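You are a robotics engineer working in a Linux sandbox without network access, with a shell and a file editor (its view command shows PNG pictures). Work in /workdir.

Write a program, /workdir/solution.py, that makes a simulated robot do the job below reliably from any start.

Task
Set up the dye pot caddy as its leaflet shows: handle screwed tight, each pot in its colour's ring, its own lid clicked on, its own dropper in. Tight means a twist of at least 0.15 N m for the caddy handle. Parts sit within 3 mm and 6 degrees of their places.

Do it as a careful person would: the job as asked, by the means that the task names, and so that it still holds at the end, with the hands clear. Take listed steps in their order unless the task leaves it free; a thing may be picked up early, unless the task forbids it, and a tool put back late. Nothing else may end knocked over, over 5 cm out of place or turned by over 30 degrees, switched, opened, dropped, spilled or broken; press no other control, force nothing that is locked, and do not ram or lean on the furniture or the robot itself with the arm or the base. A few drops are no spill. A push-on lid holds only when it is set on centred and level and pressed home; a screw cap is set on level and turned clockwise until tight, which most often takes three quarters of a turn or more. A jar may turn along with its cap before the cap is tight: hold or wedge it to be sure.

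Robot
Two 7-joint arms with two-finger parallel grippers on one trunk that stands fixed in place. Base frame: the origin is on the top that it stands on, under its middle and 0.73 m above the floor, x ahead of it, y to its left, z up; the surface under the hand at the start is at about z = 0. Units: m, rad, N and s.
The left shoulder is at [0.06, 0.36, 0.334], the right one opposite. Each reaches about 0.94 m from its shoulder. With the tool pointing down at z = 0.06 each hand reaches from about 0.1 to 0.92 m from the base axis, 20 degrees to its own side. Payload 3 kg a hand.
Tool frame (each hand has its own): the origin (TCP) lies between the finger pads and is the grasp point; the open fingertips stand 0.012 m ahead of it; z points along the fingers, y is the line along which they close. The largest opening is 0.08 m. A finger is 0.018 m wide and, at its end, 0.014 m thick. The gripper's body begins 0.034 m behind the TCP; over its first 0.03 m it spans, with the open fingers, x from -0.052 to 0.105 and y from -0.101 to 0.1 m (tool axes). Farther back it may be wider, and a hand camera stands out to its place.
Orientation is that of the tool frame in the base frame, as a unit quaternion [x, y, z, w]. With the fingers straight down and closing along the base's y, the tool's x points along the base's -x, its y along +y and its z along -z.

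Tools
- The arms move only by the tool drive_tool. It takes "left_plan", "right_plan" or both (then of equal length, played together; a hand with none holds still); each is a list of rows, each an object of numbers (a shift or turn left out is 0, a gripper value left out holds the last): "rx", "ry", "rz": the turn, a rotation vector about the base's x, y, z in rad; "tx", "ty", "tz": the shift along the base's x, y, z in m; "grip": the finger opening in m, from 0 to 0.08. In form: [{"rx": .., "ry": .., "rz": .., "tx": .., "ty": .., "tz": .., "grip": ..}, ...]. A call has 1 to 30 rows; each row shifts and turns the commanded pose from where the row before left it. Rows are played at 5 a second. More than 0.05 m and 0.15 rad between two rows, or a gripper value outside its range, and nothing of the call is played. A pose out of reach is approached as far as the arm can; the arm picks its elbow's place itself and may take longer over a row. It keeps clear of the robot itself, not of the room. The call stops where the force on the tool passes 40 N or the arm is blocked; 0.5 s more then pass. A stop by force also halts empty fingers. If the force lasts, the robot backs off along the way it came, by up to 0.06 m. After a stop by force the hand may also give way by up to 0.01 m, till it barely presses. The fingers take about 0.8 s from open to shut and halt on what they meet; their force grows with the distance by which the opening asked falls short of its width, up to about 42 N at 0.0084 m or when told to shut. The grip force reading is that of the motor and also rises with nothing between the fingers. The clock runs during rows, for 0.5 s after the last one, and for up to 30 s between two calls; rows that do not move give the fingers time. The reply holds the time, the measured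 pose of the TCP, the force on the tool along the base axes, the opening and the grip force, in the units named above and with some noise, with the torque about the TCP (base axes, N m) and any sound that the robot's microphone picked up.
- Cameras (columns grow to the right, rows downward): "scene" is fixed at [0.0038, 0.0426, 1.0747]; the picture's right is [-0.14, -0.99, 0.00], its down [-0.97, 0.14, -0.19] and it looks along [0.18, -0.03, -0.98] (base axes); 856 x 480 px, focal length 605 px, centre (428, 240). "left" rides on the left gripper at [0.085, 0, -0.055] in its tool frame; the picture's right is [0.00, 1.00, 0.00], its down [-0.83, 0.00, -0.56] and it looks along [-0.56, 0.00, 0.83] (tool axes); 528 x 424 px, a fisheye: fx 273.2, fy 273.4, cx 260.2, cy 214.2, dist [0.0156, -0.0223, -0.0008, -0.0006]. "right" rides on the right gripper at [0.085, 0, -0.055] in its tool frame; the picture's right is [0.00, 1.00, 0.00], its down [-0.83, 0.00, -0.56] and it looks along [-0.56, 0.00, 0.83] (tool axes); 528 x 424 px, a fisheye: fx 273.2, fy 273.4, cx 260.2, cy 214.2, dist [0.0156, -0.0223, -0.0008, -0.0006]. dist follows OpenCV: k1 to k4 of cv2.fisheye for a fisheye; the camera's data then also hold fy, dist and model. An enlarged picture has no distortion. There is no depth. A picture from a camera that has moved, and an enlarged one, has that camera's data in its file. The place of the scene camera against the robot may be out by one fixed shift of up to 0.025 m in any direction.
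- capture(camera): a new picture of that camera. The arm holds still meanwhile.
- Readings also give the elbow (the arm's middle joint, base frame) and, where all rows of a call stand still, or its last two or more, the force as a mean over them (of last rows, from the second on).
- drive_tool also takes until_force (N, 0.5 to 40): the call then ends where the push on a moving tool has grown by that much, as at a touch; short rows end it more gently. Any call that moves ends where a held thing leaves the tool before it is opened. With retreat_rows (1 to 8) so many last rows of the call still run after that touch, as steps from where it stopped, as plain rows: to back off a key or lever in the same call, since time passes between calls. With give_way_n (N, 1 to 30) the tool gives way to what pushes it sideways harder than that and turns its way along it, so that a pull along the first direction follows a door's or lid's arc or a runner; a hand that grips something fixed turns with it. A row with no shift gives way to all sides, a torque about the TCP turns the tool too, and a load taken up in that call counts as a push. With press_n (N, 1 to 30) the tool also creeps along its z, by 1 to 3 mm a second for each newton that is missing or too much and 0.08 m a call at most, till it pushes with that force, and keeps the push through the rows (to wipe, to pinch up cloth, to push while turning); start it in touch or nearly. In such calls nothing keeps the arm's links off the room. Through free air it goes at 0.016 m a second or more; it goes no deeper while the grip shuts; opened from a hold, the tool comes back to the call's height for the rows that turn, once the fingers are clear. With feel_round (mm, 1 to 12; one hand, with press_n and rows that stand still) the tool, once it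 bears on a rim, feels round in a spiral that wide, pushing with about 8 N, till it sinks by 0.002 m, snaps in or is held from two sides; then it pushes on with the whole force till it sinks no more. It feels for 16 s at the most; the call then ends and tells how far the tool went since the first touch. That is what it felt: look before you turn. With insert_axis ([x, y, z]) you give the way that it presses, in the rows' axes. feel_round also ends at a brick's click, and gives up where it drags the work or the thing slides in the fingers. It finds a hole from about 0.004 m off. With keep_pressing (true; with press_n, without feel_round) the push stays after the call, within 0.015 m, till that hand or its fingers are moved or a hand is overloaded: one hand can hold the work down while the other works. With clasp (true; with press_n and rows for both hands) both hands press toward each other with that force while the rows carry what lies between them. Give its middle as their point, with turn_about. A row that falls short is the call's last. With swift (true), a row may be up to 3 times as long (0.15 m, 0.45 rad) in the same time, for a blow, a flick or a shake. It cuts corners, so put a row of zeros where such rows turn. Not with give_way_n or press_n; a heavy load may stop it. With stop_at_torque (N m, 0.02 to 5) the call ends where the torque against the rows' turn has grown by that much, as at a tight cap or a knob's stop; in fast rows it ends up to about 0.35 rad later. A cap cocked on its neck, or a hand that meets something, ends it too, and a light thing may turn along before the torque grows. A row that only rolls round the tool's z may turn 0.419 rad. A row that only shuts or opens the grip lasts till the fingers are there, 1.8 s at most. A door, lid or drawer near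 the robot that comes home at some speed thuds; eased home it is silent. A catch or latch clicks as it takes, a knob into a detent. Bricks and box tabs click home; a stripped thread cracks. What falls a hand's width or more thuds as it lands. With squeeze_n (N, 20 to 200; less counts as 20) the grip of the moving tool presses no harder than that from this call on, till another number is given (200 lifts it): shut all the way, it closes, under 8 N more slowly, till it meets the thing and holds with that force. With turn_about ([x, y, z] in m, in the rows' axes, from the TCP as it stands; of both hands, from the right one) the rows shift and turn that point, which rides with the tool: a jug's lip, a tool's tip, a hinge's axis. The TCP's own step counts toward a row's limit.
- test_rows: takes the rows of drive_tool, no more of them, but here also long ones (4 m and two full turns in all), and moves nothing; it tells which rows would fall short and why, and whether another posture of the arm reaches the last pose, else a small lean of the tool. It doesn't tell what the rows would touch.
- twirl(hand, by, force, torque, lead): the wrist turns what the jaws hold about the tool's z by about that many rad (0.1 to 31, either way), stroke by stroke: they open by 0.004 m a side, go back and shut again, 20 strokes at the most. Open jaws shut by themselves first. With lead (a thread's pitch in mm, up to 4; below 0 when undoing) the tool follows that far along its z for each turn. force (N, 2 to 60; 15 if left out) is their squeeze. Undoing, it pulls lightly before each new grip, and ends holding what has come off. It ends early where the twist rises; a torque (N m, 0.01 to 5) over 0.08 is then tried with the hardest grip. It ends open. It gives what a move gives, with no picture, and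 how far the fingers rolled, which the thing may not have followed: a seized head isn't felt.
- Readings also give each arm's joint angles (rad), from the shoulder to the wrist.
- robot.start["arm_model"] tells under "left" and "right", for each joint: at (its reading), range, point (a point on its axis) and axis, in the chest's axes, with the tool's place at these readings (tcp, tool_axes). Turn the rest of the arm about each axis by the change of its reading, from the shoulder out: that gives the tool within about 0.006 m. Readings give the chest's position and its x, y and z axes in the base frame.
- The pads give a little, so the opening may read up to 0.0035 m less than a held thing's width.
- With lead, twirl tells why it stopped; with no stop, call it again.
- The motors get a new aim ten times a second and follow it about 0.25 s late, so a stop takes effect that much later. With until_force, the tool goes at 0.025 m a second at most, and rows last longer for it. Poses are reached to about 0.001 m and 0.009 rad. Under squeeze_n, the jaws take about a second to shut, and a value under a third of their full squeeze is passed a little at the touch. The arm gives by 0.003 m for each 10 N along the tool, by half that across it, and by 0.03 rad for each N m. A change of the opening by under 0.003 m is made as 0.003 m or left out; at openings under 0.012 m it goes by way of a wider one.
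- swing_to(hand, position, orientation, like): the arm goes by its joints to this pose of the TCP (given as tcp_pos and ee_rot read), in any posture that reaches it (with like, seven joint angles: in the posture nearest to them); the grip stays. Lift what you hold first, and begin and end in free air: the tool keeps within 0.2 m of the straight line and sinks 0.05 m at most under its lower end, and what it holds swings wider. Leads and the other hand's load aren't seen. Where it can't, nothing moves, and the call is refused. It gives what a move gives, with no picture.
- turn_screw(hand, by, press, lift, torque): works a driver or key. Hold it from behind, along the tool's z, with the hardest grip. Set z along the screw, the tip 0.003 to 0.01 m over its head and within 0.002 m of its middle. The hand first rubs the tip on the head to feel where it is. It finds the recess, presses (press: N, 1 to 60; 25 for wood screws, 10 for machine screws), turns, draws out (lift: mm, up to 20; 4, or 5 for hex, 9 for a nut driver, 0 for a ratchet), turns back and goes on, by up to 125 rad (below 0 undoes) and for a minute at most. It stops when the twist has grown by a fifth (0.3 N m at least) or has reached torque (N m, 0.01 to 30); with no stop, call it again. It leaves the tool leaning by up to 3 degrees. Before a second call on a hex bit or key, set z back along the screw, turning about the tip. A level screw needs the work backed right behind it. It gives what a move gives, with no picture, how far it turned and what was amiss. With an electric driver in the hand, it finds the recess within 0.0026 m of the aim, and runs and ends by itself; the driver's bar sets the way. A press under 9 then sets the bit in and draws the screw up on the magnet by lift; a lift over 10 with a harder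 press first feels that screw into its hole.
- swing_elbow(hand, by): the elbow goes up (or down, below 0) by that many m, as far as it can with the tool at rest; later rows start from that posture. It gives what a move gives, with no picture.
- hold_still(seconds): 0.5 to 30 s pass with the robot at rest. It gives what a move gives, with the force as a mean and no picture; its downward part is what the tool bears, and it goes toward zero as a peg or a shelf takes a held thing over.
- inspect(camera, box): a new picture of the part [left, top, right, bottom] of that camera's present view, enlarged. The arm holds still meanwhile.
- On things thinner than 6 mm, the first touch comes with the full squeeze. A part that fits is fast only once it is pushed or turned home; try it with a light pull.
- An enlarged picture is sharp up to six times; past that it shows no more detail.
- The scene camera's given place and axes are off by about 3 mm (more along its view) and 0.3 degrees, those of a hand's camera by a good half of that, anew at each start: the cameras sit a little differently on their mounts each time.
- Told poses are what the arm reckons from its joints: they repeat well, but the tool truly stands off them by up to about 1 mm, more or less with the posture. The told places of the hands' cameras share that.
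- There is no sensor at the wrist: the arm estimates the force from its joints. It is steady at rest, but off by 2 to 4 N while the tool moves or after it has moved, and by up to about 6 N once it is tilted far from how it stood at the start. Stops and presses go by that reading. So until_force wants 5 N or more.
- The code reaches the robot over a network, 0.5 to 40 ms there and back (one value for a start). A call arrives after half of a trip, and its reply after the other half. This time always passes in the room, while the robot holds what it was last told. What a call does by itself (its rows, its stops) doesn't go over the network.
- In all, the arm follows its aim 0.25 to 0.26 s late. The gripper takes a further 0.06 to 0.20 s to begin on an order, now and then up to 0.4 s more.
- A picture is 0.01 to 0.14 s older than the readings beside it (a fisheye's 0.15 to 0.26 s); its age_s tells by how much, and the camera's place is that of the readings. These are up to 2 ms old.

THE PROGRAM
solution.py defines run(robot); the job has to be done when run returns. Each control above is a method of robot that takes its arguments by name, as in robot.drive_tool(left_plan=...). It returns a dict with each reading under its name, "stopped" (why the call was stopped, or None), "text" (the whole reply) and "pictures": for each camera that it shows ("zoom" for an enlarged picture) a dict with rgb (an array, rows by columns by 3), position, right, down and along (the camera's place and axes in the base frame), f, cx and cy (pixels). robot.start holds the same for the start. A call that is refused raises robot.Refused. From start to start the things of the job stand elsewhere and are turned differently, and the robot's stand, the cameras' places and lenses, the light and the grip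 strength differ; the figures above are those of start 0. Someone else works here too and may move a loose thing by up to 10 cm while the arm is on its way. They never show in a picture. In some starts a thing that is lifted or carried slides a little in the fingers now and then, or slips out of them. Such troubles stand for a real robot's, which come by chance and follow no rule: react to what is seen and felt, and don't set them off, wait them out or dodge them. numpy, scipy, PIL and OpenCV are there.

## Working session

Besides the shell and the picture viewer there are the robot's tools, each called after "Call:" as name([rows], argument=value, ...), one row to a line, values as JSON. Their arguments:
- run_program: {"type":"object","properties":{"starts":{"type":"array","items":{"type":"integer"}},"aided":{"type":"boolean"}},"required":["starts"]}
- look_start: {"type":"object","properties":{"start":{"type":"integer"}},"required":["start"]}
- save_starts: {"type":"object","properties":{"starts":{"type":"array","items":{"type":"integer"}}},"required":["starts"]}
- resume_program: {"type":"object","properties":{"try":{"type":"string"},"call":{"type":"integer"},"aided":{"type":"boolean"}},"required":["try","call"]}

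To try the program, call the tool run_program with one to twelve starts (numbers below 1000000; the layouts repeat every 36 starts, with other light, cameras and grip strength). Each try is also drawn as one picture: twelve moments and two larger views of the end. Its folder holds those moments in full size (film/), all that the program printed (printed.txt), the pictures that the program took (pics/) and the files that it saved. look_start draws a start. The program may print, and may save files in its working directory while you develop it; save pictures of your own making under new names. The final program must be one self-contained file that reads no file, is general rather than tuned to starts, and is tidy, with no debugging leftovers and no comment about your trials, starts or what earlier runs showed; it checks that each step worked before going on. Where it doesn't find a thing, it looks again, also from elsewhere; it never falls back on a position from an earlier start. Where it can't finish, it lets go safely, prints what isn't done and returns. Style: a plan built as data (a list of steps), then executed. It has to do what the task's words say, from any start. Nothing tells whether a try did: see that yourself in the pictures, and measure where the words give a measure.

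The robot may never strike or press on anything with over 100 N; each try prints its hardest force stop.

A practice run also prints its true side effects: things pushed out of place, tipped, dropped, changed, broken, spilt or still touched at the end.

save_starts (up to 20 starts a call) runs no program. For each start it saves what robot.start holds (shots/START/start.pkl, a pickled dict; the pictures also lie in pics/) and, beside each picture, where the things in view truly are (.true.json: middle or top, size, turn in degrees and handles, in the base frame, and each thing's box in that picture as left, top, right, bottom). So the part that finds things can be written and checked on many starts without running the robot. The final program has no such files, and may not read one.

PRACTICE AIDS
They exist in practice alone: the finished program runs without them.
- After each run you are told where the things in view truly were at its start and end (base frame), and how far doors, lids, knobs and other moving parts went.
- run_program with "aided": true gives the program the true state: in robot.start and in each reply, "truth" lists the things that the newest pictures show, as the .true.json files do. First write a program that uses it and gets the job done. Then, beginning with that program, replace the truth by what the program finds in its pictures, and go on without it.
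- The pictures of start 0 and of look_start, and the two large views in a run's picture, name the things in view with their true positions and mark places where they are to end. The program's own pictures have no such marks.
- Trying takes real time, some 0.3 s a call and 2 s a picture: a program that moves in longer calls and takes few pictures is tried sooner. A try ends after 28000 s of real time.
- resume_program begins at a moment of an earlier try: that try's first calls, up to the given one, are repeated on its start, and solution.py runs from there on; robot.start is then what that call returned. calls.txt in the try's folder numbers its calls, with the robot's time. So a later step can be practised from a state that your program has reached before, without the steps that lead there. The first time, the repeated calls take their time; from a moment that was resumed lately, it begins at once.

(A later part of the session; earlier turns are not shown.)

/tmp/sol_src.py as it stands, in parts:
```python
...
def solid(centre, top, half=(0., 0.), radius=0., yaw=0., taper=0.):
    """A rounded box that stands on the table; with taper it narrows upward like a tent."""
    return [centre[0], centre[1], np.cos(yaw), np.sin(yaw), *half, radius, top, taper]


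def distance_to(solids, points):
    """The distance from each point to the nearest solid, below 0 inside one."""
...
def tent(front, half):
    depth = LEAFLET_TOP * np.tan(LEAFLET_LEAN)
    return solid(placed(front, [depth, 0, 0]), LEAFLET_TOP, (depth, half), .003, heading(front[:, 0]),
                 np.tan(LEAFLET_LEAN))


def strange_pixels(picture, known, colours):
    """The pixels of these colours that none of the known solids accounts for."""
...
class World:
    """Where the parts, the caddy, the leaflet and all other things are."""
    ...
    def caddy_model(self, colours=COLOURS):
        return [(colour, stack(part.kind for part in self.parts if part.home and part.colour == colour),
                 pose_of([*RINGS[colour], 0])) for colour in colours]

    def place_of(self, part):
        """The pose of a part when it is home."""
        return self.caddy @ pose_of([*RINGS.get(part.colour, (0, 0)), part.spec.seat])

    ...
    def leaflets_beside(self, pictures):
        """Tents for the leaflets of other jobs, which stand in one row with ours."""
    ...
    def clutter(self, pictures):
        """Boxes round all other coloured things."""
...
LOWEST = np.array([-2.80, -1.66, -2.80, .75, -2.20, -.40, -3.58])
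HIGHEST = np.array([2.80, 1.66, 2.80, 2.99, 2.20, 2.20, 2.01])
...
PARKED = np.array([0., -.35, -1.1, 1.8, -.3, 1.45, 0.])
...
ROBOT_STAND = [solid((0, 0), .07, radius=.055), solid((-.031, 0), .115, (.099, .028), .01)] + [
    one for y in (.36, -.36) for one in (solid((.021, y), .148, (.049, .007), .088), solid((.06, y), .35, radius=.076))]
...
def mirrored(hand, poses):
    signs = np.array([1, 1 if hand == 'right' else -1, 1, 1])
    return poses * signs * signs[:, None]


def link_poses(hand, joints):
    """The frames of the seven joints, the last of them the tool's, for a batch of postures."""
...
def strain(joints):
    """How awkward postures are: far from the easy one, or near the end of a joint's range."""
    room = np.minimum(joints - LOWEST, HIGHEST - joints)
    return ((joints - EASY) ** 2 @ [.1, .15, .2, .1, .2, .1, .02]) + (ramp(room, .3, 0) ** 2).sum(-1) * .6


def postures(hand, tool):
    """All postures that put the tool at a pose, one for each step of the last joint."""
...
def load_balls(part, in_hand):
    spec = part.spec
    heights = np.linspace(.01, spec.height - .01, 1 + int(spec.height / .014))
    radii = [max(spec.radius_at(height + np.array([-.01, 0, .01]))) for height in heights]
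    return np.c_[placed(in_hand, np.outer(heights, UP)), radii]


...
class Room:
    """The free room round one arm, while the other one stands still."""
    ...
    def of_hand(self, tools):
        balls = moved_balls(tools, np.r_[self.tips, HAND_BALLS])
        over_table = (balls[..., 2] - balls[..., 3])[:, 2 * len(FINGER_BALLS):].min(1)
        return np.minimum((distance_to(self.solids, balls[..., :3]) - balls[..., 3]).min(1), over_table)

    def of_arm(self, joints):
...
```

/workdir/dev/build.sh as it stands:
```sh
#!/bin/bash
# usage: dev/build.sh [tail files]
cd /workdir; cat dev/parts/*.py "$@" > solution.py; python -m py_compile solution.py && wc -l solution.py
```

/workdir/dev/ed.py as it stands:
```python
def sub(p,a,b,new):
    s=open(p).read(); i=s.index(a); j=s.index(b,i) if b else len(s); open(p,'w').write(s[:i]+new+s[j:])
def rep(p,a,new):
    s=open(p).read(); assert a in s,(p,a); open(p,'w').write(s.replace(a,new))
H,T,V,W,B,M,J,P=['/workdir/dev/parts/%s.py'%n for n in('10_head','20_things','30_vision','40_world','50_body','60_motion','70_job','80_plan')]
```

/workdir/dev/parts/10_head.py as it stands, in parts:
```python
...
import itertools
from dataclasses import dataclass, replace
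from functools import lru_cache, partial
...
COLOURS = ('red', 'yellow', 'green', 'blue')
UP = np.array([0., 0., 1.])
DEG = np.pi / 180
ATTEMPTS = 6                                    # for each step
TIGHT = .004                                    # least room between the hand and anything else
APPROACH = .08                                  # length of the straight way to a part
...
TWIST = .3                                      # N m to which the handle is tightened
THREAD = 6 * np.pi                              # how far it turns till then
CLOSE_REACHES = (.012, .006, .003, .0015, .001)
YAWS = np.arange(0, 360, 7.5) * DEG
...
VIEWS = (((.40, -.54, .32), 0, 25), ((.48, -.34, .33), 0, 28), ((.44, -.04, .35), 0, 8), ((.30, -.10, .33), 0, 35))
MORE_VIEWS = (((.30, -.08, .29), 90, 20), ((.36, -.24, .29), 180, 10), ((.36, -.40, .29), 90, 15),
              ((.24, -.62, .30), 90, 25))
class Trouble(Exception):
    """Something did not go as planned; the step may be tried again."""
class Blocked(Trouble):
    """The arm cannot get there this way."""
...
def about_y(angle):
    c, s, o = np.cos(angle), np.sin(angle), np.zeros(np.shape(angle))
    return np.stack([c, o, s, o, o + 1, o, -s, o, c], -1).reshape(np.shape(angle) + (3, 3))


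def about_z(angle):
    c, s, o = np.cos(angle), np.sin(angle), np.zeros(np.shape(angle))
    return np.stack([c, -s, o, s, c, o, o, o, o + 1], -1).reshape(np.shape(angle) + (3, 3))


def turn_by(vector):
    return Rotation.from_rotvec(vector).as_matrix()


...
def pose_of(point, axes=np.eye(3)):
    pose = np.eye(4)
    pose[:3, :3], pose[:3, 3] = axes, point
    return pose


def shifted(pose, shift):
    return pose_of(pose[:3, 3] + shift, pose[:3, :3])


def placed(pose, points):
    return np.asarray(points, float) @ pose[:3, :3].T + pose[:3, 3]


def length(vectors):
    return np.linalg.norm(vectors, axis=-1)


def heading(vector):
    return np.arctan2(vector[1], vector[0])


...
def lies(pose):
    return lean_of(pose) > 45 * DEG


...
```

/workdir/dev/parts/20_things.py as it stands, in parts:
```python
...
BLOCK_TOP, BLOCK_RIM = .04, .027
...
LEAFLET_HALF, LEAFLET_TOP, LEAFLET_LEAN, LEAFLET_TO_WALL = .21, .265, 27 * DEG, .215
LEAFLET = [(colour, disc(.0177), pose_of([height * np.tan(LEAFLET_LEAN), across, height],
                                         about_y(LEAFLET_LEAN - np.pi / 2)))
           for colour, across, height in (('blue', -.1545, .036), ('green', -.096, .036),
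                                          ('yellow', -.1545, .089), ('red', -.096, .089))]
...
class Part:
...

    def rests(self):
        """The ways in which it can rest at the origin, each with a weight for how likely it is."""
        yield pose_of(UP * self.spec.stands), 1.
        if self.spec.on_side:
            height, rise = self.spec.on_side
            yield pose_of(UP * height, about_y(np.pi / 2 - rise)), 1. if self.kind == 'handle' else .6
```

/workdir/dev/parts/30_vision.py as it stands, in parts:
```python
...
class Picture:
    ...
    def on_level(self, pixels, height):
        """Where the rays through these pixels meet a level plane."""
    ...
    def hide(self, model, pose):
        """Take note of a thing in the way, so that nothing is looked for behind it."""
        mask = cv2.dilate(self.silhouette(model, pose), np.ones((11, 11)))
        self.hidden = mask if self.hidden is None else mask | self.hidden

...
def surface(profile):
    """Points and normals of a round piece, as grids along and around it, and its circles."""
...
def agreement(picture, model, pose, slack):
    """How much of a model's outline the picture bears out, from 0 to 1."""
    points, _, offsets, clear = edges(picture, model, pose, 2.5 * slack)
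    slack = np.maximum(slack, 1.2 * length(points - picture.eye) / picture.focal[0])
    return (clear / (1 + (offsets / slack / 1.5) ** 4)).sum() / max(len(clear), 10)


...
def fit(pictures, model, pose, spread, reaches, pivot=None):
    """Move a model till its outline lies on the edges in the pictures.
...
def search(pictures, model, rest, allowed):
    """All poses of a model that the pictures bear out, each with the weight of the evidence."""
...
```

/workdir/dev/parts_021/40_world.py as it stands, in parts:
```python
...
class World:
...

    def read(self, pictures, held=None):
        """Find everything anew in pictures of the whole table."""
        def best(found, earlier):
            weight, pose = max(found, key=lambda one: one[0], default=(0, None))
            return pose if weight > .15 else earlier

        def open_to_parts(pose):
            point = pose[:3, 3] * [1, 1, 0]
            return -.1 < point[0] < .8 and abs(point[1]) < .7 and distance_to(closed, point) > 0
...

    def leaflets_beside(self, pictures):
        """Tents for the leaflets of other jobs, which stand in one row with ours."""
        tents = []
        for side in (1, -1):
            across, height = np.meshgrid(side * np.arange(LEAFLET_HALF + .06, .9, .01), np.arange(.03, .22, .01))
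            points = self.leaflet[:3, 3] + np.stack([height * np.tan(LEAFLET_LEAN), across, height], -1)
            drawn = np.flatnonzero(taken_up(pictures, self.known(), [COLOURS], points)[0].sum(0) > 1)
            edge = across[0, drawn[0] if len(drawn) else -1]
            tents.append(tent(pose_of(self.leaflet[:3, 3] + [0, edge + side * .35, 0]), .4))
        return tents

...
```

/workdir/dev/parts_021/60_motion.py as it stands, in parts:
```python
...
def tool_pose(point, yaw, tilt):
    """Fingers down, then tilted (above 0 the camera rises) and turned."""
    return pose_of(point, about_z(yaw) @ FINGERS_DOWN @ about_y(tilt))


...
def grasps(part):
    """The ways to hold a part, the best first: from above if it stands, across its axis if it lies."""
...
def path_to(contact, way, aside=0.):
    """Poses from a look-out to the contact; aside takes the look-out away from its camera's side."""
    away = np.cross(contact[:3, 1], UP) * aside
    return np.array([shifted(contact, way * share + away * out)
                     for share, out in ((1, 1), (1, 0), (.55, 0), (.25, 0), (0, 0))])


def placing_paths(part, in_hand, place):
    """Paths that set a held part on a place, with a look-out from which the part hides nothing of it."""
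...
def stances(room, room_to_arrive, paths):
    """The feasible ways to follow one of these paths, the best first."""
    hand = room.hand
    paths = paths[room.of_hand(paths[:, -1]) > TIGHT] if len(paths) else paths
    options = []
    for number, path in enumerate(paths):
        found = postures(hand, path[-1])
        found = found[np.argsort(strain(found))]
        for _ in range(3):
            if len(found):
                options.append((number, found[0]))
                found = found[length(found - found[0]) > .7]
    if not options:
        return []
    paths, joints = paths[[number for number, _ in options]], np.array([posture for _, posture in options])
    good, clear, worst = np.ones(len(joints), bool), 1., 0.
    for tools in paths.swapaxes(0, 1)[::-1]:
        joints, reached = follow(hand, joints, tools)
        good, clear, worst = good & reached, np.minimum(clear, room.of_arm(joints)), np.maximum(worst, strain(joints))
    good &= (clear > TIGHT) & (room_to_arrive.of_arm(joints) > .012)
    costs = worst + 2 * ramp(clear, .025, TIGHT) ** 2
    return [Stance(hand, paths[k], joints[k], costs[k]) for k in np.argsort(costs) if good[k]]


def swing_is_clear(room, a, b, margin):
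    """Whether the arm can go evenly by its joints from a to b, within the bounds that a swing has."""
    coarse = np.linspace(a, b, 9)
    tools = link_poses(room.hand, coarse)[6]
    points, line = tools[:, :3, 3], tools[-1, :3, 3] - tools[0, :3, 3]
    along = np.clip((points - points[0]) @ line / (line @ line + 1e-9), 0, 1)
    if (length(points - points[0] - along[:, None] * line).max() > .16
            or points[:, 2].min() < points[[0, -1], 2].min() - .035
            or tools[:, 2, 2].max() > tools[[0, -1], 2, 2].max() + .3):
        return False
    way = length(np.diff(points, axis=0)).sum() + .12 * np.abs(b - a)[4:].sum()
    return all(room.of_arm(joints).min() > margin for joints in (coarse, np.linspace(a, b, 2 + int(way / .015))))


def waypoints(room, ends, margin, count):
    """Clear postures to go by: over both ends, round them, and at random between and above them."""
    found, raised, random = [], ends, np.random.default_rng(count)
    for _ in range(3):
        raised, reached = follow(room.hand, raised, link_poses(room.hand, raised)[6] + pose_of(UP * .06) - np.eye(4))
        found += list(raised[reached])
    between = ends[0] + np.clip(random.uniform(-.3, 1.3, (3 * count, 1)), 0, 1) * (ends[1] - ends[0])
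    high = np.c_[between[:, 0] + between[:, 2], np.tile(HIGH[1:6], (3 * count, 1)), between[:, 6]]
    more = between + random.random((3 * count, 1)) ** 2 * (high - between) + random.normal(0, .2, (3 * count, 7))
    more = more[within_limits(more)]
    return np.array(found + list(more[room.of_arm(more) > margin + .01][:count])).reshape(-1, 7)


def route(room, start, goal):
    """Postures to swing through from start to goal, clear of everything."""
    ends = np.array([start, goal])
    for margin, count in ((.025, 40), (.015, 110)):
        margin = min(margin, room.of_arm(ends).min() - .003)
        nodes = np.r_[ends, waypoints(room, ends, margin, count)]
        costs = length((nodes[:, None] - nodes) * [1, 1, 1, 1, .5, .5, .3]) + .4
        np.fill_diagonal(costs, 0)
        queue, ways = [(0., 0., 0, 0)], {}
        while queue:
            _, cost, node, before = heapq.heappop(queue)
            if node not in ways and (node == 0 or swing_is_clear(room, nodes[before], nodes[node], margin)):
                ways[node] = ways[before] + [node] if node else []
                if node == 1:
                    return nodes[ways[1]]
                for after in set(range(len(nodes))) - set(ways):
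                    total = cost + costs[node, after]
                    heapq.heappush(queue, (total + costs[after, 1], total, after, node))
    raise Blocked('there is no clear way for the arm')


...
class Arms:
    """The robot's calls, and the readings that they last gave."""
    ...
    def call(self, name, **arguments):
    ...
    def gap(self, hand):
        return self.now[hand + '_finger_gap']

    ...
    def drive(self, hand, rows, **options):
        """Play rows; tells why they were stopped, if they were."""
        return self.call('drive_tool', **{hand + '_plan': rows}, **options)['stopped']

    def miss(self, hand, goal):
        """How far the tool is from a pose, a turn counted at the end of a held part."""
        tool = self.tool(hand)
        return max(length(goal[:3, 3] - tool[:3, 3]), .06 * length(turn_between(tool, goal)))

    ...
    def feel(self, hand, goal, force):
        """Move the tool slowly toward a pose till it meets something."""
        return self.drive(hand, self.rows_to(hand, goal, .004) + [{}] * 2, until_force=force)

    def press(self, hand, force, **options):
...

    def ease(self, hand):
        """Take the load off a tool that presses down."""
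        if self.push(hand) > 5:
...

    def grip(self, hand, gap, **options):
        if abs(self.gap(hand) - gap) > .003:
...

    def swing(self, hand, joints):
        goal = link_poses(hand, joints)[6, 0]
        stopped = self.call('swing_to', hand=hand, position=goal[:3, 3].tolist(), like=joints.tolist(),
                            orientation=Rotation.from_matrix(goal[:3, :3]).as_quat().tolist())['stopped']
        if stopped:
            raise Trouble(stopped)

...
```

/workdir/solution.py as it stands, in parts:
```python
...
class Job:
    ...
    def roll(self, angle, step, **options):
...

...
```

View /workdir/view/a.png

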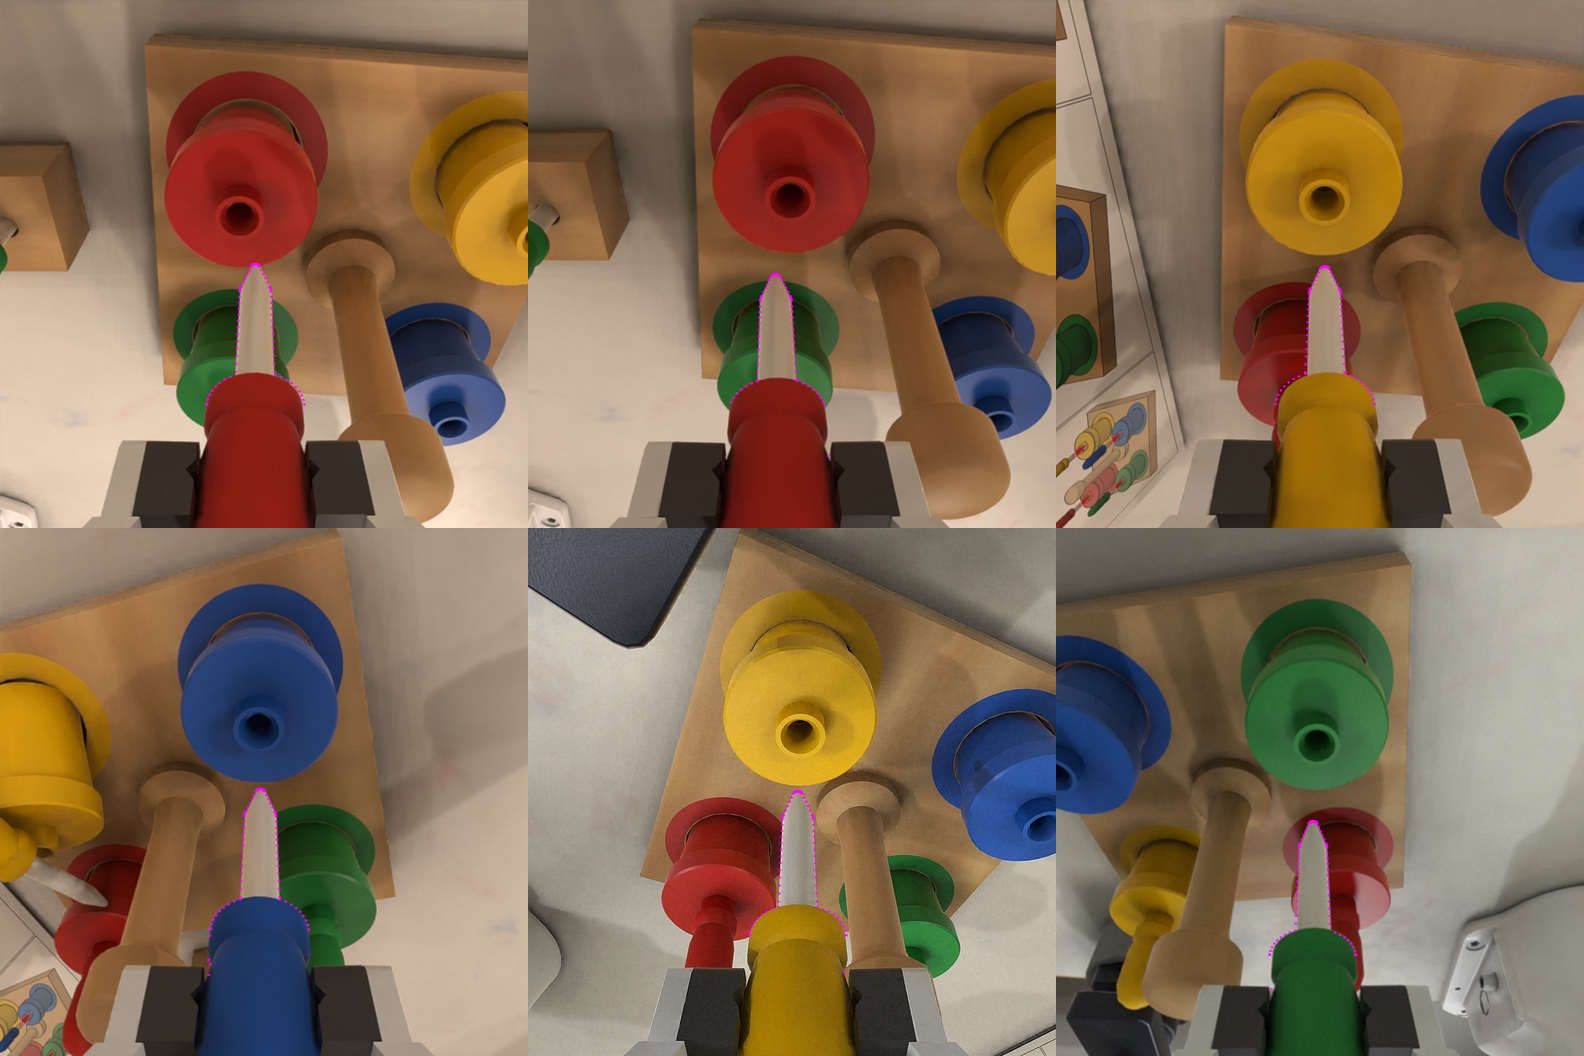

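```bash
cd /workdir; python - <<'E'
import sys; sys.path.insert(0,'dev')
from ed import *
# ---- world
sub(W,"    def read(self","    def leaflets_beside",'''    def under(self, part):
        """The parts that are home in the same ring."""
        return [one for one in self.parts if one.home and one.colour == part.colour and one is not part]

    def read(self, pictures):
        """Find everything anew in pictures of the whole table. Gives the parts that were not found."""
        def best(found, earlier):
            weight, pose = max(found, key=lambda one: one[0], default=(0, None))
            return pose if weight > .15 else earlier

        def open_to_parts(pose):
            point = pose[:3, 3] * [1, 1, 0]
            return -.2 < point[0] < .8 and abs(point[1]) < .8 and distance_to(closed, point) > 0

        self.leaflet = best(search(pictures, LEAFLET, np.eye(4), lambda pose: pose[0, 0] > .7), self.leaflet)
        closed = ROBOT_STAND[:1] + ([] if self.leaflet is None else [tent(self.leaflet, LEAFLET_HALF)])
        self.caddy = best(search(pictures, self.caddy_model(), np.eye(4), open_to_parts), self.caddy)
        loose = [part for part in self.parts if not part.home]
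        if self.caddy is None or self.leaflet is None:
            return loose
        for part in loose:
            part.pose = None
        closed = self.known()
        found = [(weight * likely, pose, part) for part in loose for rest, likely in part.rests()
                 for weight, pose in search(pictures, part.model, rest, open_to_parts)]
        for weight, pose, part in sorted(found, key=lambda one: -one[0]):
            if weight > .15 and part.pose is None and distance_to(self.known(), part.middle(pose)) > .004:
                part.pose = pose
        waiting = [part.pose[:2, 3] for part in loose if part.spec.tube and part.pose is not None and not part.lying]
        if len(waiting) == len(COLOURS):
            centre, sides, angle = cv2.minAreaRect(np.float32(waiting))
            self.block = solid(centre, BLOCK_TOP, np.array(sides) / 2 + BLOCK_RIM, yaw=angle * DEG)
        self.others = self.leaflets_beside(pictures)
        self.others += self.clutter(pictures)
        return [part for part in loose if part.pose is None]

''')
rep(T,'''    def rests(self):''','''    def middle(self, pose):
        """The middle of its coloured piece."""
        return placed(pose, UP * (self.spec.profile[0][1] + self.spec.height) / 2)

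    def rests(self):''')
# ---- motion
sub(M,"def swing_is_clear","def waypoints",'''def swing_is_clear(room, a, b, margin_at):
    """Whether the arm can go evenly by its joints from a to b, within the bounds that a swing has."""
    coarse = np.linspace(a, b, 9)
    tools = link_poses(room.hand, coarse)[6]
    points, line = tools[:, :3, 3], tools[-1, :3, 3] - tools[0, :3, 3]
    along = np.clip((points - points[0]) @ line / (line @ line + 1e-9), 0, 1)
    if (length(points - points[0] - along[:, None] * line).max() > .16
            or points[:, 2].min() < points[[0, -1], 2].min() - .035
            or tools[:, 2, 2].max() > tools[[0, -1], 2, 2].max() + .3):
        return False
    way = length(np.diff(points, axis=0)).sum() + .12 * np.abs(b - a)[4:].sum()
    fine = np.linspace(a, b, 2 + int(way / .015))
    return all((room.of_arm(joints) > margin_at(joints)).all() for joints in (coarse, fine))


''')
sub(M,"def route(","# -----",'''def route(room, start, goal, refused=()):
    """Postures to swing through from start to goal, clear of everything and without the refused swings."""
    def margin_at(joints):
        """Close to an end that is tight, less room has to do."""
        away = length(link_poses(room.hand, joints)[6][:, None, :3, 3] - end_points)
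        return np.minimum(margin, (slack + 8 * margin * (away + .05 * length(joints[:, None] - ends))).min(1))

    def passable(a, b):
        return (all(length(np.r_[a, b] - swing) > .3 for swing in refused) and swing_is_clear(room, a, b, margin_at))

    ends = np.array([start, goal])
    end_points, slack = link_poses(room.hand, ends)[6][:, :3, 3], room.of_arm(ends) - .003
    for margin, count in ((.025, 40), (.015, 100), (.007, 120)):
        nodes = np.r_[ends, waypoints(room, ends, margin, count)]
        costs = length((nodes[:, None] - nodes) * [1, 1, 1, 1, .5, .5, .3]) + .4
        np.fill_diagonal(costs, 0)
        queue, ways = [(0., 0., 0, 0)], {}
        while queue:
            _, cost, node, before = heapq.heappop(queue)
            if node not in ways and (node == 0 or passable(nodes[before], nodes[node])):
                ways[node] = ways[before] + [node] if node else []
                if node == 1:
                    return nodes[ways[1]]
                for after in set(range(len(nodes))) - set(ways):
                    total = cost + costs[node, after]
                    heapq.heappush(queue, (total + costs[after, 1], total, after, node))
    raise Blocked('there is no clear way for the arm')


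''')
rep(M,"    paths = paths[room.of_hand(paths[:, -1]) > TIGHT] if len(paths) else paths\n","    paths = paths[room.of_hand(paths[:, -1]) > TIGHT]\n")
rep(M,"    hand = room.hand\n    paths =","    if not len(paths):\n        return []\n    hand = room.hand\n    paths =")
E
cat > dev/parts/70_job.py <<'E'
# ----------------------------------------------------------------------------------------- the job

def circles_of(model, pose):
    return np.concatenate([placed(pose @ offset, surface(profile)[2][:, ::6]).reshape(-1, 3)
                           for _, profile, offset in model])


def other_than(hand):
    return HANDS[1 - HANDS.index(hand)]


@dataclass
class Hold:
    """A part between the fingers."""
    part: Part
    grasp: Grasp
    pose: np.ndarray        # in the tool's frame
    origin: np.ndarray      # where it was taken from


class Job:
    """The skills that the steps of the plan are made of."""

    def __init__(self, robot):
        self.arms, self.world = Arms(robot), World()
        self.hand = HANDS[0]                # the hand at work; the other one is parked
        self.hold = None                    # what that hand holds
        self.way_out = None                 # the pose to which it has to go back before it can swing
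        self.failed = []                    # hands and postures from which it did not go on well
        self.fresh = False                  # nothing has been touched since the last survey
        self.turned = 0.                    # how far the handle has been screwed

    @property
    def tool(self):
        return self.arms.tool(self.hand)

    # Getting about

    def room(self, hand, gap, but=(), hold=None, parked=True):
        other = PARKED if parked else self.arms.joints(other_than(hand))
        return Room(hand, self.world.solids(but), other, gap, *([load_balls(hold.part, hold.pose)] if hold else []))

    def travel(self, hand, goal):
        """Swing an arm to a posture, round everything that is known."""
        arms, refused = self.arms, []
        room = self.room(hand, arms.gap(hand), hold=self.hold if hand == self.hand else None, parked=False)
        for _ in range(4):
            if np.abs(arms.joints(hand) - goal).max() < (.1 if goal is PARKED else .02):
                return
            for joints in route(room, arms.joints(hand), goal, refused):
                try:
                    arms.swing(hand, joints)
                except Blocked:
                    refused.append(np.r_[arms.joints(hand), joints])
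                self.check_hold()
                if np.abs(arms.joints(hand) - joints).max() > .2:
                    break
            else:
                return
        raise Blocked('the arm does not take the posture asked for')

    def use(self, hand):
        self.travel(other_than(hand), PARKED)
        self.hand = hand

    def untried(self, options):
        return [one for one in options
                if not any(hand == one.hand and length(joints - one.joints) < .4 for hand, joints in self.failed)]

    def take_stance(self, options):
        """Go to the look-out of the best stance that the robot can carry through, if there is one."""
        def cost(stance):
            return stance.cost + .1 * length((stance.joints - self.arms.joints(stance.hand)) * [1, 1, 1, 1, 1, 1, .5])

        for _ in range(4):
            stance = min(self.untried(options), key=cost, default=None)
            if stance is None:
                break
            self.use(stance.hand)
            if stance.grasp:
                self.arms.grip(self.hand, stance.grasp.opening)
            try:
                self.travel(self.hand, stance.joints)
                self.arms.check_path(self.hand, stance.path)
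                return stance
            except Blocked:
                self.failed.append((stance.hand, stance.joints))
        return None

    def check_hold(self):
        if self.hold and self.arms.gap(self.hand) < self.hold.grasp.width / 2:
            part, self.hold = self.hold.part, None
            raise Trouble(f'the {part} slipped out of the fingers')

    def glide(self, goal, within=.003):
        try:
            self.arms.glide(self.hand, goal, within)
        finally:
            self.check_hold()

    def back_out(self):
        if self.way_out is not None:
            goal, self.way_out = self.way_out, None
            self.glide(goal, .005)

    # Looking

    def raise_hands(self):
        """From wherever they start, bring the open hands up over everything."""
        for hand in HANDS:
            tool = self.arms.tool(hand)
            self.arms.glide(hand, shifted(tool, UP * max(.38 - tool[2, 3], 0)), .01)
            self.arms.glide(hand, shifted(self.arms.tool(hand), [min(.5 - tool[0, 3], 0), 0, 0]), .01)

    def look_round(self, views):
        pictures = []
        for hand in (self.hand, other_than(self.hand)):
            self.use(hand)
            self.arms.grip(hand, .08)
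            room = self.room(hand, .08)
            for point, yaw, tilt in views:
                found = postures(hand, mirrored(hand, tool_pose(point, yaw * DEG, tilt * DEG)))
                found = found[room.of_arm(found) > .02] if len(found) else found
                if len(found):
                    with suppress(Blocked):
                        self.travel(hand, found[np.argmin(strain(found))])
                        pictures.append(self.arms.picture(hand))
        return pictures

    def survey(self):
        """Look over the whole table with both hands and find everything, from more places where that is needed."""
        pictures = self.look_round(VIEWS)
        if self.world.read(pictures):
            self.world.read(pictures + self.look_round(MORE_VIEWS))
        if self.world.caddy is None or self.world.leaflet is None:
            raise Trouble('the caddy or its leaflet is not in sight')
        self.fresh = True

    def check_surroundings(self):
        """Make sure that nothing has been put under the hand since the last survey."""
        if self.fresh:
            return
        picture, known = self.arms.picture(self.hand), self.world.known() + self.world.others
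        colours = [colour for colour in COLOURS if not self.hold or colour != self.hold.part.colour]
        rows, columns = np.nonzero(strange_pixels(picture, known, colours))
        points = picture.on_level(np.c_[columns, rows], .03)
        if (length((points - picture.tool[:3, 3])[:, :2]) < .15).sum() > 250:
            raise Trouble('something has been moved')

    def close_up(self, model, pose):
        """An enlarged picture of a model; the held part and the handle on the caddy count as in the way."""
        picture, handle = self.arms.picture(self.hand, circles_of(model, pose)), self.world.handle
        if self.hold:
            picture.hide(self.hold.part.whole_model, picture.tool @ self.hold.pose)
        if handle.home:
            picture.hide(handle.model, self.world.place_of(handle))
        return picture

    def look_at(self, part):
        """Measure a loose part from close by. Gives how far it is from where it was thought to be."""
        pose, picture = part.pose, self.arms.picture(self.hand, circles_of(part.model, part.pose))
        guesses = [pose]
        if part.lying:
            guesses.append(pose_of(2 * part.middle(pose) * [1, 1, 0], about_z(np.pi)) @ pose)
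        spread = [.006, .006, .0003, 0, 0, .1 if part.lying else 0]
        fits = [fit([picture], part.model, guess, spread, CLOSE_REACHES, part.middle(guess)) for guess in guesses]
        scores = [agreement(picture, part.model, one, .0009) for one in fits]
        if max(scores) < .4:
            raise Trouble(f'the {part} is not where it was')
        part.pose = fits[np.argmax(scores)]
        return length(placed(part.pose - pose, UP * part.spec.grip))

    def look_in_hand(self):
        """Measure how the held part sits between the fingers; it may have slid or swung there."""
        def fitted(swing, freedom):
            spread = np.array([.001 * freedom, .0003, .001 * freedom, .004, .04 if part.spec.tube or swing else .012, 0])
            guess = tool @ pose_of(0, about_y(swing * DEG)) @ self.hold.pose
            pose = fit([picture], model, guess, np.kron(np.eye(2), tool[:3, :3]) * spread,
                       CLOSE_REACHES[freedom == 1:], tool[:3, 3])
            return agreement(picture, model, pose, .0005) - .15 * (freedom > 1), pose

        part, model, tool = self.hold.part, self.hold.part.whole_model, self.tool
        picture = self.arms.picture(self.hand, circles_of(model, tool @ self.hold.pose))
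        found = [fitted(0, 1)]
        if found[0][0] < .75:
            found += [fitted(swing, 5) for swing in (0, -6, 6, -13, 13, -22, 22)]
        score, pose = max(found, key=lambda one: one[0])
        if score > .4:
            self.hold.pose = np.linalg.inv(tool) @ pose

    def look_at_caddy(self, colours=COLOURS):
        """Measure the caddy from close by, by these rings and what is in them."""
        world, model = self.world, self.world.caddy_model(colours)
        picture = self.close_up(model, world.caddy)
        caddy = fit([picture], model, world.caddy, [.006, .006, .0003, 0, 0, .05 * (len(colours) > 1)], CLOSE_REACHES)
        if agreement(picture, model, caddy, .0009) < .4:
            raise Trouble('the caddy is not where it was')
        world.caddy = caddy
        return picture

    def look_at_place(self, part):
        """Measure the place where a part is to go; a pot has some play in its ring."""
        picture = self.look_at_caddy(COLOURS if part.kind == 'handle' else [part.colour])
        place = self.world.place_of(part)
        for below in self.world.under(part)[-1:]:
            top = fit([picture], below.model, self.world.place_of(below), [.001, .001, .0003, 0, 0, 0], (.002, .001))
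            place[:2, 3] = top[:2, 3]
        return place

    def is_home(self, part):
        """Whether the hand's camera sees a part at its place."""
        place = self.world.place_of(part)
        picture = self.close_up(part.model, place)
        pose = fit([picture], part.model, place, [.001, .001, .0005, .01, .01, 0], (.002, .0015, .001))
        return agreement(picture, part.model, pose, .0009) > .4 and length(part.middle(pose) - part.middle(place)) < .004

    # Choosing how

    def picking(self, part, hand, grasp):
        paths = []
        for tool in grasp.tools:
            if abs(tool[2, 1]) < .01:
                paths.append(path_to(tool, UP * APPROACH))
            if tool[2, 2] > -.99 and (part.lying or not part.spec.tube):
                paths.append(path_to(tool, -APPROACH * tool[:3, 2]))
        paths, solids = np.array(paths), self.world.solids([part])
        if not part.spec.tube:
            balls = load_balls(part, part.pose)
            ways = paths[:, :-1, None, :3, 3] - paths[:, -1:, None, :3, 3]
            paths = paths[(distance_to(solids, balls[:, :3] + ways) - balls[:, 3]).min((1, 2))
                          > min((distance_to(solids, balls[:, :3]) - balls[:, 3]).min() - .001, TIGHT)]
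        return self.untried(stances(self.room(hand, grasp.opening, [part]), self.room(hand, grasp.opening), paths))

    def placing(self, hand, hold, place):
        part = hold.part
        rooms = (self.room(hand, hold.grasp.opening, [part] + self.world.under(part)),
                 self.room(hand, hold.grasp.width, [part], hold))
        with_view, without = placing_paths(part, hold.pose, place)
        return (self.untried(stances(*rooms, with_view))
                or [replace(one, cost=one.cost + 1) for one in self.untried(stances(*rooms, without))])

    def onward(self, part, poses, places, steepest):
        """The first few of these poses on the table from which a part could go on to one of the places."""
        before, found, solids = part.pose, [], self.world.solids([part])
        for part.pose in poses:
            balls = load_balls(part, part.pose)
            if ((distance_to(solids, balls[:, :3]) - balls[:, 3]).min() > .02
                    and self.ways_to(part, places, steepest, enough=1)):
                found.append(part.pose)
                if len(found) == 4:
                    break
        part.pose = before
        return found

    def free_spots(self, part, avoid=None):
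        """Places on the table, in front of the leaflet, to stand a part on for a while; the roomiest first."""
        middle = np.array([.38, self.world.leaflet[1, 3], .01])
        points = middle + [(x, y, 0) for x in np.arange(-.22, .18, .02) for y in np.arange(-.40, .41, .02)]
        points = points if avoid is None else points[length(points - avoid) > .2]
        room = distance_to(self.world.solids([part]), points)
        spots = []
        for point in points[np.argsort(.15 * length((points - middle) * [1, .5, 0]) - np.minimum(room, .11))]:
            if len(spots) < 12 and all(length(point[:2] - spot[:2, 3]) > .07 for spot in spots):
                spots.append(pose_of(point * [1, 1, 0]))
        return self.onward(part, spots, [self.world.place_of(part)], part.spec.steepest)

    def ways_to(self, part, places, steepest=np.pi, enough=np.inf):
        """Stances for taking a part so that it can then be set on one of these places."""
        found = []
        for grasp, hand in itertools.product(grasps(part), HANDS):
            if not places or len(found) >= enough or grasp.penalty > min([one.cost for one in found], default=np.inf):
                break
            if (np.linalg.inv(grasp.tools[0]) @ part.pose)[2, 2] > -np.cos(steepest):
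                continue
            picks = self.picking(part, hand, grasp)
            if not picks:
                continue
            if part.lying:
                picks = [pick for pick in picks if np.allclose(pick.path[-1], picks[0].path[-1])]
            hold = Hold(part, grasp, np.linalg.inv(picks[0].path[-1]) @ part.pose, part.pose)
            for end in itertools.islice(filter(None, (self.placing(hand, hold, place) for place in places)), 1):
                extra = grasp.penalty + end[0].cost + .3 * (hand != self.hand)
                found += [replace(pick, cost=pick.cost + extra, grasp=grasp) for pick in picks]
        return found

    def next_move(self, part):
        """The part to take next on this part's way home, the stances for it, and the spots where it is put down."""
        options = self.ways_to(part, [self.world.place_of(part)], part.spec.steepest)
        if options:
            return part, options, []
        spots = [] if part.spec.tube else self.free_spots(part)
        options = self.ways_to(part, spots, 70 * DEG)
        if options:
            return part, options, spots
        middle = placed(part.pose, UP * part.spec.height / 2) * [1, 1, 0]
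        if part.lying:
            turned = [spot @ pose_of(0, about_z(yaw)) @ shifted(part.pose, -middle)
                      for spot in spots for yaw in YAWS[::6]]
            places = self.onward(part, turned, spots, 70 * DEG)
            options = self.ways_to(part, places)
            if options:
                return part, options, places
        others = [one for one in self.world.parts if one.kind in ('pot', 'lid') and one is not part and not one.home
                  and one.pose is not None and length(one.pose[:3, 3] - middle) < .18]
        for other in sorted(others, key=lambda one: length(one.pose[:3, 3] - middle) - one.spec.height):
            spots = self.free_spots(other, middle)
            options = self.ways_to(other, spots, 70 * DEG)
            if options:
                return other, options, spots
        self.failed.clear()
        raise Blocked(f'the {part} cannot be taken so that it fits its place')

    # Handling

    def reach(self, part, stance):
        """Bring the open fingers from the look-out round a part. Tells whether it lies as was thought."""
        arms, before = self.arms, part.pose
        if self.look_at(part) > .015:
            return False
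        moved, point = part.pose @ np.linalg.inv(before), stance.path[-1, :3, 3]
        path = pose_of(placed(moved, point), about_z(heading(moved[:, 0]))) @ pose_of(-point) @ stance.path
        self.fresh, self.way_out = False, path[0]
        self.glide(path[2], .001)
        for _ in range(2):
            if arms.miss(self.hand, path[-1]) > .003:
                arms.feel(self.hand, path[-1], 9)
        if arms.miss(self.hand, path[-1]) > .003:
            raise Trouble(f'the fingers met something on the way to the {part}')
        self.glide(path[-1], .001)
        return self.look_at(part) < .005

    def take(self, part, options):
        """Try to pick a part up."""
        stance = self.take_stance(options)
        if stance is None:
            return
        self.check_surroundings()
        self.failed.append((stance.hand, stance.joints))
        if self.reach(part, stance):
            pose = np.linalg.inv(self.tool) @ part.pose
            self.arms.grip(self.hand, 0, squeeze_n=part.spec.squeeze)
            if abs(self.arms.gap(self.hand) - stance.grasp.width) > .004:
                self.arms.grip(self.hand, stance.grasp.opening)
                raise Trouble(f'the fingers did not close on the {part}')
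            pose[1, 3] -= placed(pose, UP * np.linalg.inv(pose)[2, 3])[1]
            self.hold, part.pose = Hold(part, stance.grasp, pose, part.pose), None
        self.failed.pop()
        self.back_out()
        if self.hold:
            self.look_in_hand()

    def tool_for(self, place):
        """The tool's pose, turned no more than needed, that sets the held part on a place."""
        now = self.tool @ self.hold.pose
        across = np.cross(now[:3, 2], place[:3, 2])
        turn = turn_by(across / np.sinc(np.arctan2(length(across), now[:3, 2] @ place[:3, 2]) / np.pi))
        return pose_of(place[:3, 3], turn @ now[:3, :3]) @ np.linalg.inv(self.hold.pose)

    def height_over(self, place):
        return (self.tool @ self.hold.pose)[2, 3] - place[2, 3]

    def lower(self, place, entry):
        """Bring the held part over a place, then down by feel; entry is how high over it the first touch can be."""
        self.fresh, self.way_out = False, shifted(self.tool_for(place), UP * self.height_over(place))
        self.glide(self.way_out, .006)
        if self.hold.part.spec.tube:    # its pale tip stands out best just above the colour of the lid
            self.glide(shifted(self.tool_for(place), UP * (entry + .014)))
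            self.look_in_hand()
        self.glide(shifted(self.tool_for(place), UP * (entry + .009)), .0008)
        self.arms.feel(self.hand, shifted(self.tool_for(place), UP * -.006), 7)
        self.check_hold()

    def let_go(self):
        """Open the fingers and draw them off the part."""
        opening, self.hold = self.hold.grasp.opening, None
        self.arms.ease(self.hand)
        tool = self.tool
        upright = tool[2, 2] < -np.cos(42 * DEG) and abs(tool[2, 1]) < .1
        self.way_out = shifted(tool, APPROACH * (UP if upright else -tool[:3, 2]))
        self.arms.grip(self.hand, opening)
        self.back_out()

    def put_down(self, places):
        """Set the held part on one of these places on the table."""
        part = self.hold.part
        for place in places:
            if self.take_stance(self.placing(self.hand, self.hold, place)):
                self.check_surroundings()
                self.look_in_hand()
                self.lower(place, BLOCK_TOP if part.spec.tube and not lies(place) else .002)
                if self.height_over(place) > .004:
                    self.arms.feel(self.hand, shifted(self.tool_for(place), UP * -.006), 10)
                if self.height_over(place) < .012:
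                    part.pose = place
                    return self.let_go()
                self.back_out()
        raise Blocked(f'there is no room to put the {part} down')

    def put_back(self):
        self.fresh = True
        part = self.hold.part
        self.put_down([self.hold.origin] + ([] if part.spec.tube else self.free_spots(part)))

    def fetch(self, part):
        """Get a part into a hand that can bring it home, by way of free spots where that is needed."""
        for _ in range(12):
            if part.pose is None:
                raise Trouble(f'the {part} is not in sight')
            taken, options, spots = self.next_move(part)
            self.take(taken, options)
            if self.hold and not spots:
                return
            if self.hold:
                self.put_down(spots)
                self.failed.clear()
        raise Blocked(f'the {part} cannot be taken so that it fits its place')

    def seat(self, part, place, feel_round):
        """Push the held part home and tell whether it is: a lid by its click, the others by their depth."""
        def home():
            self.check_hold()
            if part.kind == 'lid':
                return any('snap' in sound for sound in self.arms.heard)
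            return self.height_over(place) < min(depth / 2, .007)

        depth = part.spec.entry - part.spec.seat
        self.arms.heard.clear()
        self.lower(place, depth)
        if part.spec.tube and self.height_over(place) > depth - .02:
            return False
        pushes = (18, 27) if part.kind == 'lid' else (7,)
        for force in pushes:
            if not home():
                self.arms.press(self.hand, force)
        if feel_round and not part.spec.tube and not home():
            self.arms.press(self.hand, pushes[0], feel_round=4)
        return home()

    def free_turn(self, room, way):
        """How far the wrist can turn the tool, clockwise (way = -1) or back (way = 1)."""
        sign = way if self.hand == 'left' else -way
        joints = self.arms.joints(self.hand) + np.outer(np.arange(.1, 5, .1) * sign, np.eye(7)[6])
        free = (room.of_arm(joints) > .008) & (joints[:, 6] > LOWEST[6] + .3) & (joints[:, 6] < HIGHEST[6] - .3)
        return .1 * np.cumprod(free).sum()

    def stroke(self, knob, angle, step):
        """Grip the knob, press on it and turn it clockwise. Tells whether the twist ended the turn."""
        arms, spec = self.arms, self.world.handle.spec
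        self.glide(tool_pose(knob, heading(self.tool[:, 1]) - np.pi / 2, 0), .001)
        arms.grip(self.hand, 0, squeeze_n=spec.squeeze)
        if abs(arms.gap(self.hand) - spec.width) > .004:
            raise Trouble('the fingers did not close on the handle')
        arms.press(self.hand, 12)
        before = arms.joints(self.hand)
        stopped = arms.roll(self.hand, -angle, step, press_n=12, stop_at_torque=TWIST)
        self.turned += abs(arms.joints(self.hand) - before)[6]
        arms.ease(self.hand)
        return 'torque' in (stopped or '')

    # The steps

    def start(self):
        self.raise_hands()
        self.survey()

    def fit_part(self, part):
        if not self.hold:
            self.fetch(part)
        for attempt in range(3):
            if not self.take_stance(self.placing(self.hand, self.hold, self.world.place_of(part))):
                raise Blocked(f'the arm cannot bring the {part} to its place')
            self.check_surroundings()
            self.look_in_hand()
            if self.seat(part, self.look_at_place(part), feel_round=attempt > 0):
                part.home = True
                self.failed.clear()
                self.let_go()
                if part.kind != 'handle':
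                    self.is_home(part)
                return
            self.back_out()
        raise Trouble(f'the {part} does not go home')

    def tighten(self):
        """Screw the handle down, stroke by stroke, till two strokes running end at the full twist."""
        arms, handle = self.arms, self.world.handle
        if not handle.home:
            self.fit_part(handle)
        handle.pose = self.world.place_of(handle)
        grasp = grasps(handle)[0]
        stance = self.take_stance([replace(one, cost=one.cost + .3 * (hand != self.hand), grasp=grasp)
                                   for hand in HANDS for one in self.picking(handle, hand, grasp)])
        if not stance:
            raise Blocked('no arm reaches the handle on the caddy')
        self.look_at_caddy()
        knob = placed(self.world.place_of(handle), UP * (handle.spec.grip - .003))
        self.way_out = pose_of(knob + UP * APPROACH, stance.path[-1, :3, :3])
        self.glide(shifted(self.way_out, UP * -.04), .001)
        arms.feel(self.hand, shifted(self.way_out, UP * -APPROACH), 9)
        room, tight, early = self.room(self.hand, .05, [handle]), 0, 0
        while tight < 2:
            arms.grip(self.hand, .05)
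            if not tight:
                arms.roll(self.hand, self.free_turn(room, 1), .4)
            self.way_out = shifted(self.tool, UP * APPROACH)
            if self.turned > 2 * THREAD:
                handle.home, self.turned = False, 0.
                raise Trouble('the handle turns and turns without getting tight')
            left = THREAD - 1.5 - self.turned
            angle, step = (1., .06) if tight else (left, .25) if left > .5 else (2.8, .1)
            tight = tight + 1 if self.stroke(knob, min(angle, self.free_turn(room, -1), 4.5), step) else 0
            if tight and self.turned < THREAD / 2 and early < 2:    # cocked on its thread: undo it
                arms.roll(self.hand, min(self.turned + .5, self.free_turn(room, 1)), .2)
                tight, early, self.turned = 0, early + 1, 0.
        arms.grip(self.hand, .05)
        self.way_out = shifted(self.tool, UP * APPROACH)
        self.back_out()
        self.look_at_caddy()

    def withdraw(self):
        """Back out of wherever the hand is, and empty it."""
        if not self.hold:
            self.arms.grip(self.hand, min(max(self.arms.gap(self.hand) + .012, .04), .08))
        self.back_out()
        if self.hold:
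            self.put_back()

    def recover(self):
        self.withdraw()
        self.survey()

    def finish(self):
        self.withdraw()
        for hand in (self.hand, other_than(self.hand)):
            self.travel(hand, PARKED)

E
cat > dev/parts/80_plan.py <<'E'

# ---------------------------------------------------------------------------------------- the plan

@dataclass(eq=False)
class Step:
    stage: int          # the stages are taken in their order; within one, the order is free
    words: str
    action: object
    failures: int = 0
    done: bool = False


def plan_for(job):
    """The leaflet's steps."""
    world = job.world
    plan = [Step(0, 'look over the table', job.start),
            Step(1, 'stand the handle on its stud', partial(job.fit_part, world.handle)),
            Step(2, 'screw the handle tight', job.tighten)]
    for stage, kind, words in ((3, 'pot', 'set the {} in its ring'), (4, 'lid', 'click the {} on'),
                               (5, 'dropper', 'put the {} in')):
        plan += [Step(stage, words.format(part), partial(job.fit_part, part))
                 for part in world.parts if part.kind == kind]
    return plan


def execute(job, plan):
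    """Take the steps till all are done or one keeps failing. After trouble, everything is looked at anew."""
    upset = False
    while not all(step.done for step in plan):
        step = min((step for step in plan if not step.done), key=lambda step: (step.stage, step.failures))
        if step.failures == ATTEMPTS:
            return
        try:
            if upset and step.stage:
                job.recover()
            step.action()
            step.done, upset = True, False
        except Trouble as trouble:
            print(f'{step.words}: {trouble}')
            step.failures, upset = step.failures + 1, True


def run(robot):
    job = Job(robot)
    plan = plan_for(job)
    execute(job, plan)
    try:
        job.finish()
    except Trouble as trouble:
        print('The hands are not parked:', trouble)
    for step in plan:
        if not step.done:
            print('NOT DONE:', step.words)
    if all(step.done for step in plan):
        print('The caddy is set up.')
E
python - <<'E'
import sys; sys.path.insert(0,'dev')
from ed import *
rep(H,"from dataclasses import","from contextlib import suppress\nfrom dataclasses import")
rep(M,'''    def swing(self, hand, joints):''','''    def roll(self, hand, angle, step, **options):
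        """Turn the tool about the vertical."""
        count = int(min(28, 1 + abs(angle) / step))
        return self.drive(hand, [{'rz': float(angle / count)}] * count + [{}], **options)

    def check_path(self, hand, path):
        shifts = np.diff(np.r_[[self.tool(hand)[:3, 3]], path[:, :3, 3]], axis=0)
        rows = [dict(zip(('tx', 'ty', 'tz'), map(float, shift))) for shift in shifts]
        if self.call('test_rows', **{hand + '_plan': rows}).get(hand + ' hand would fall short'):
            raise Blocked('the arm would fall short')

    def swing(self, hand, joints):''')
E
dev/build.sh
```

```text
1670 solution.py
```

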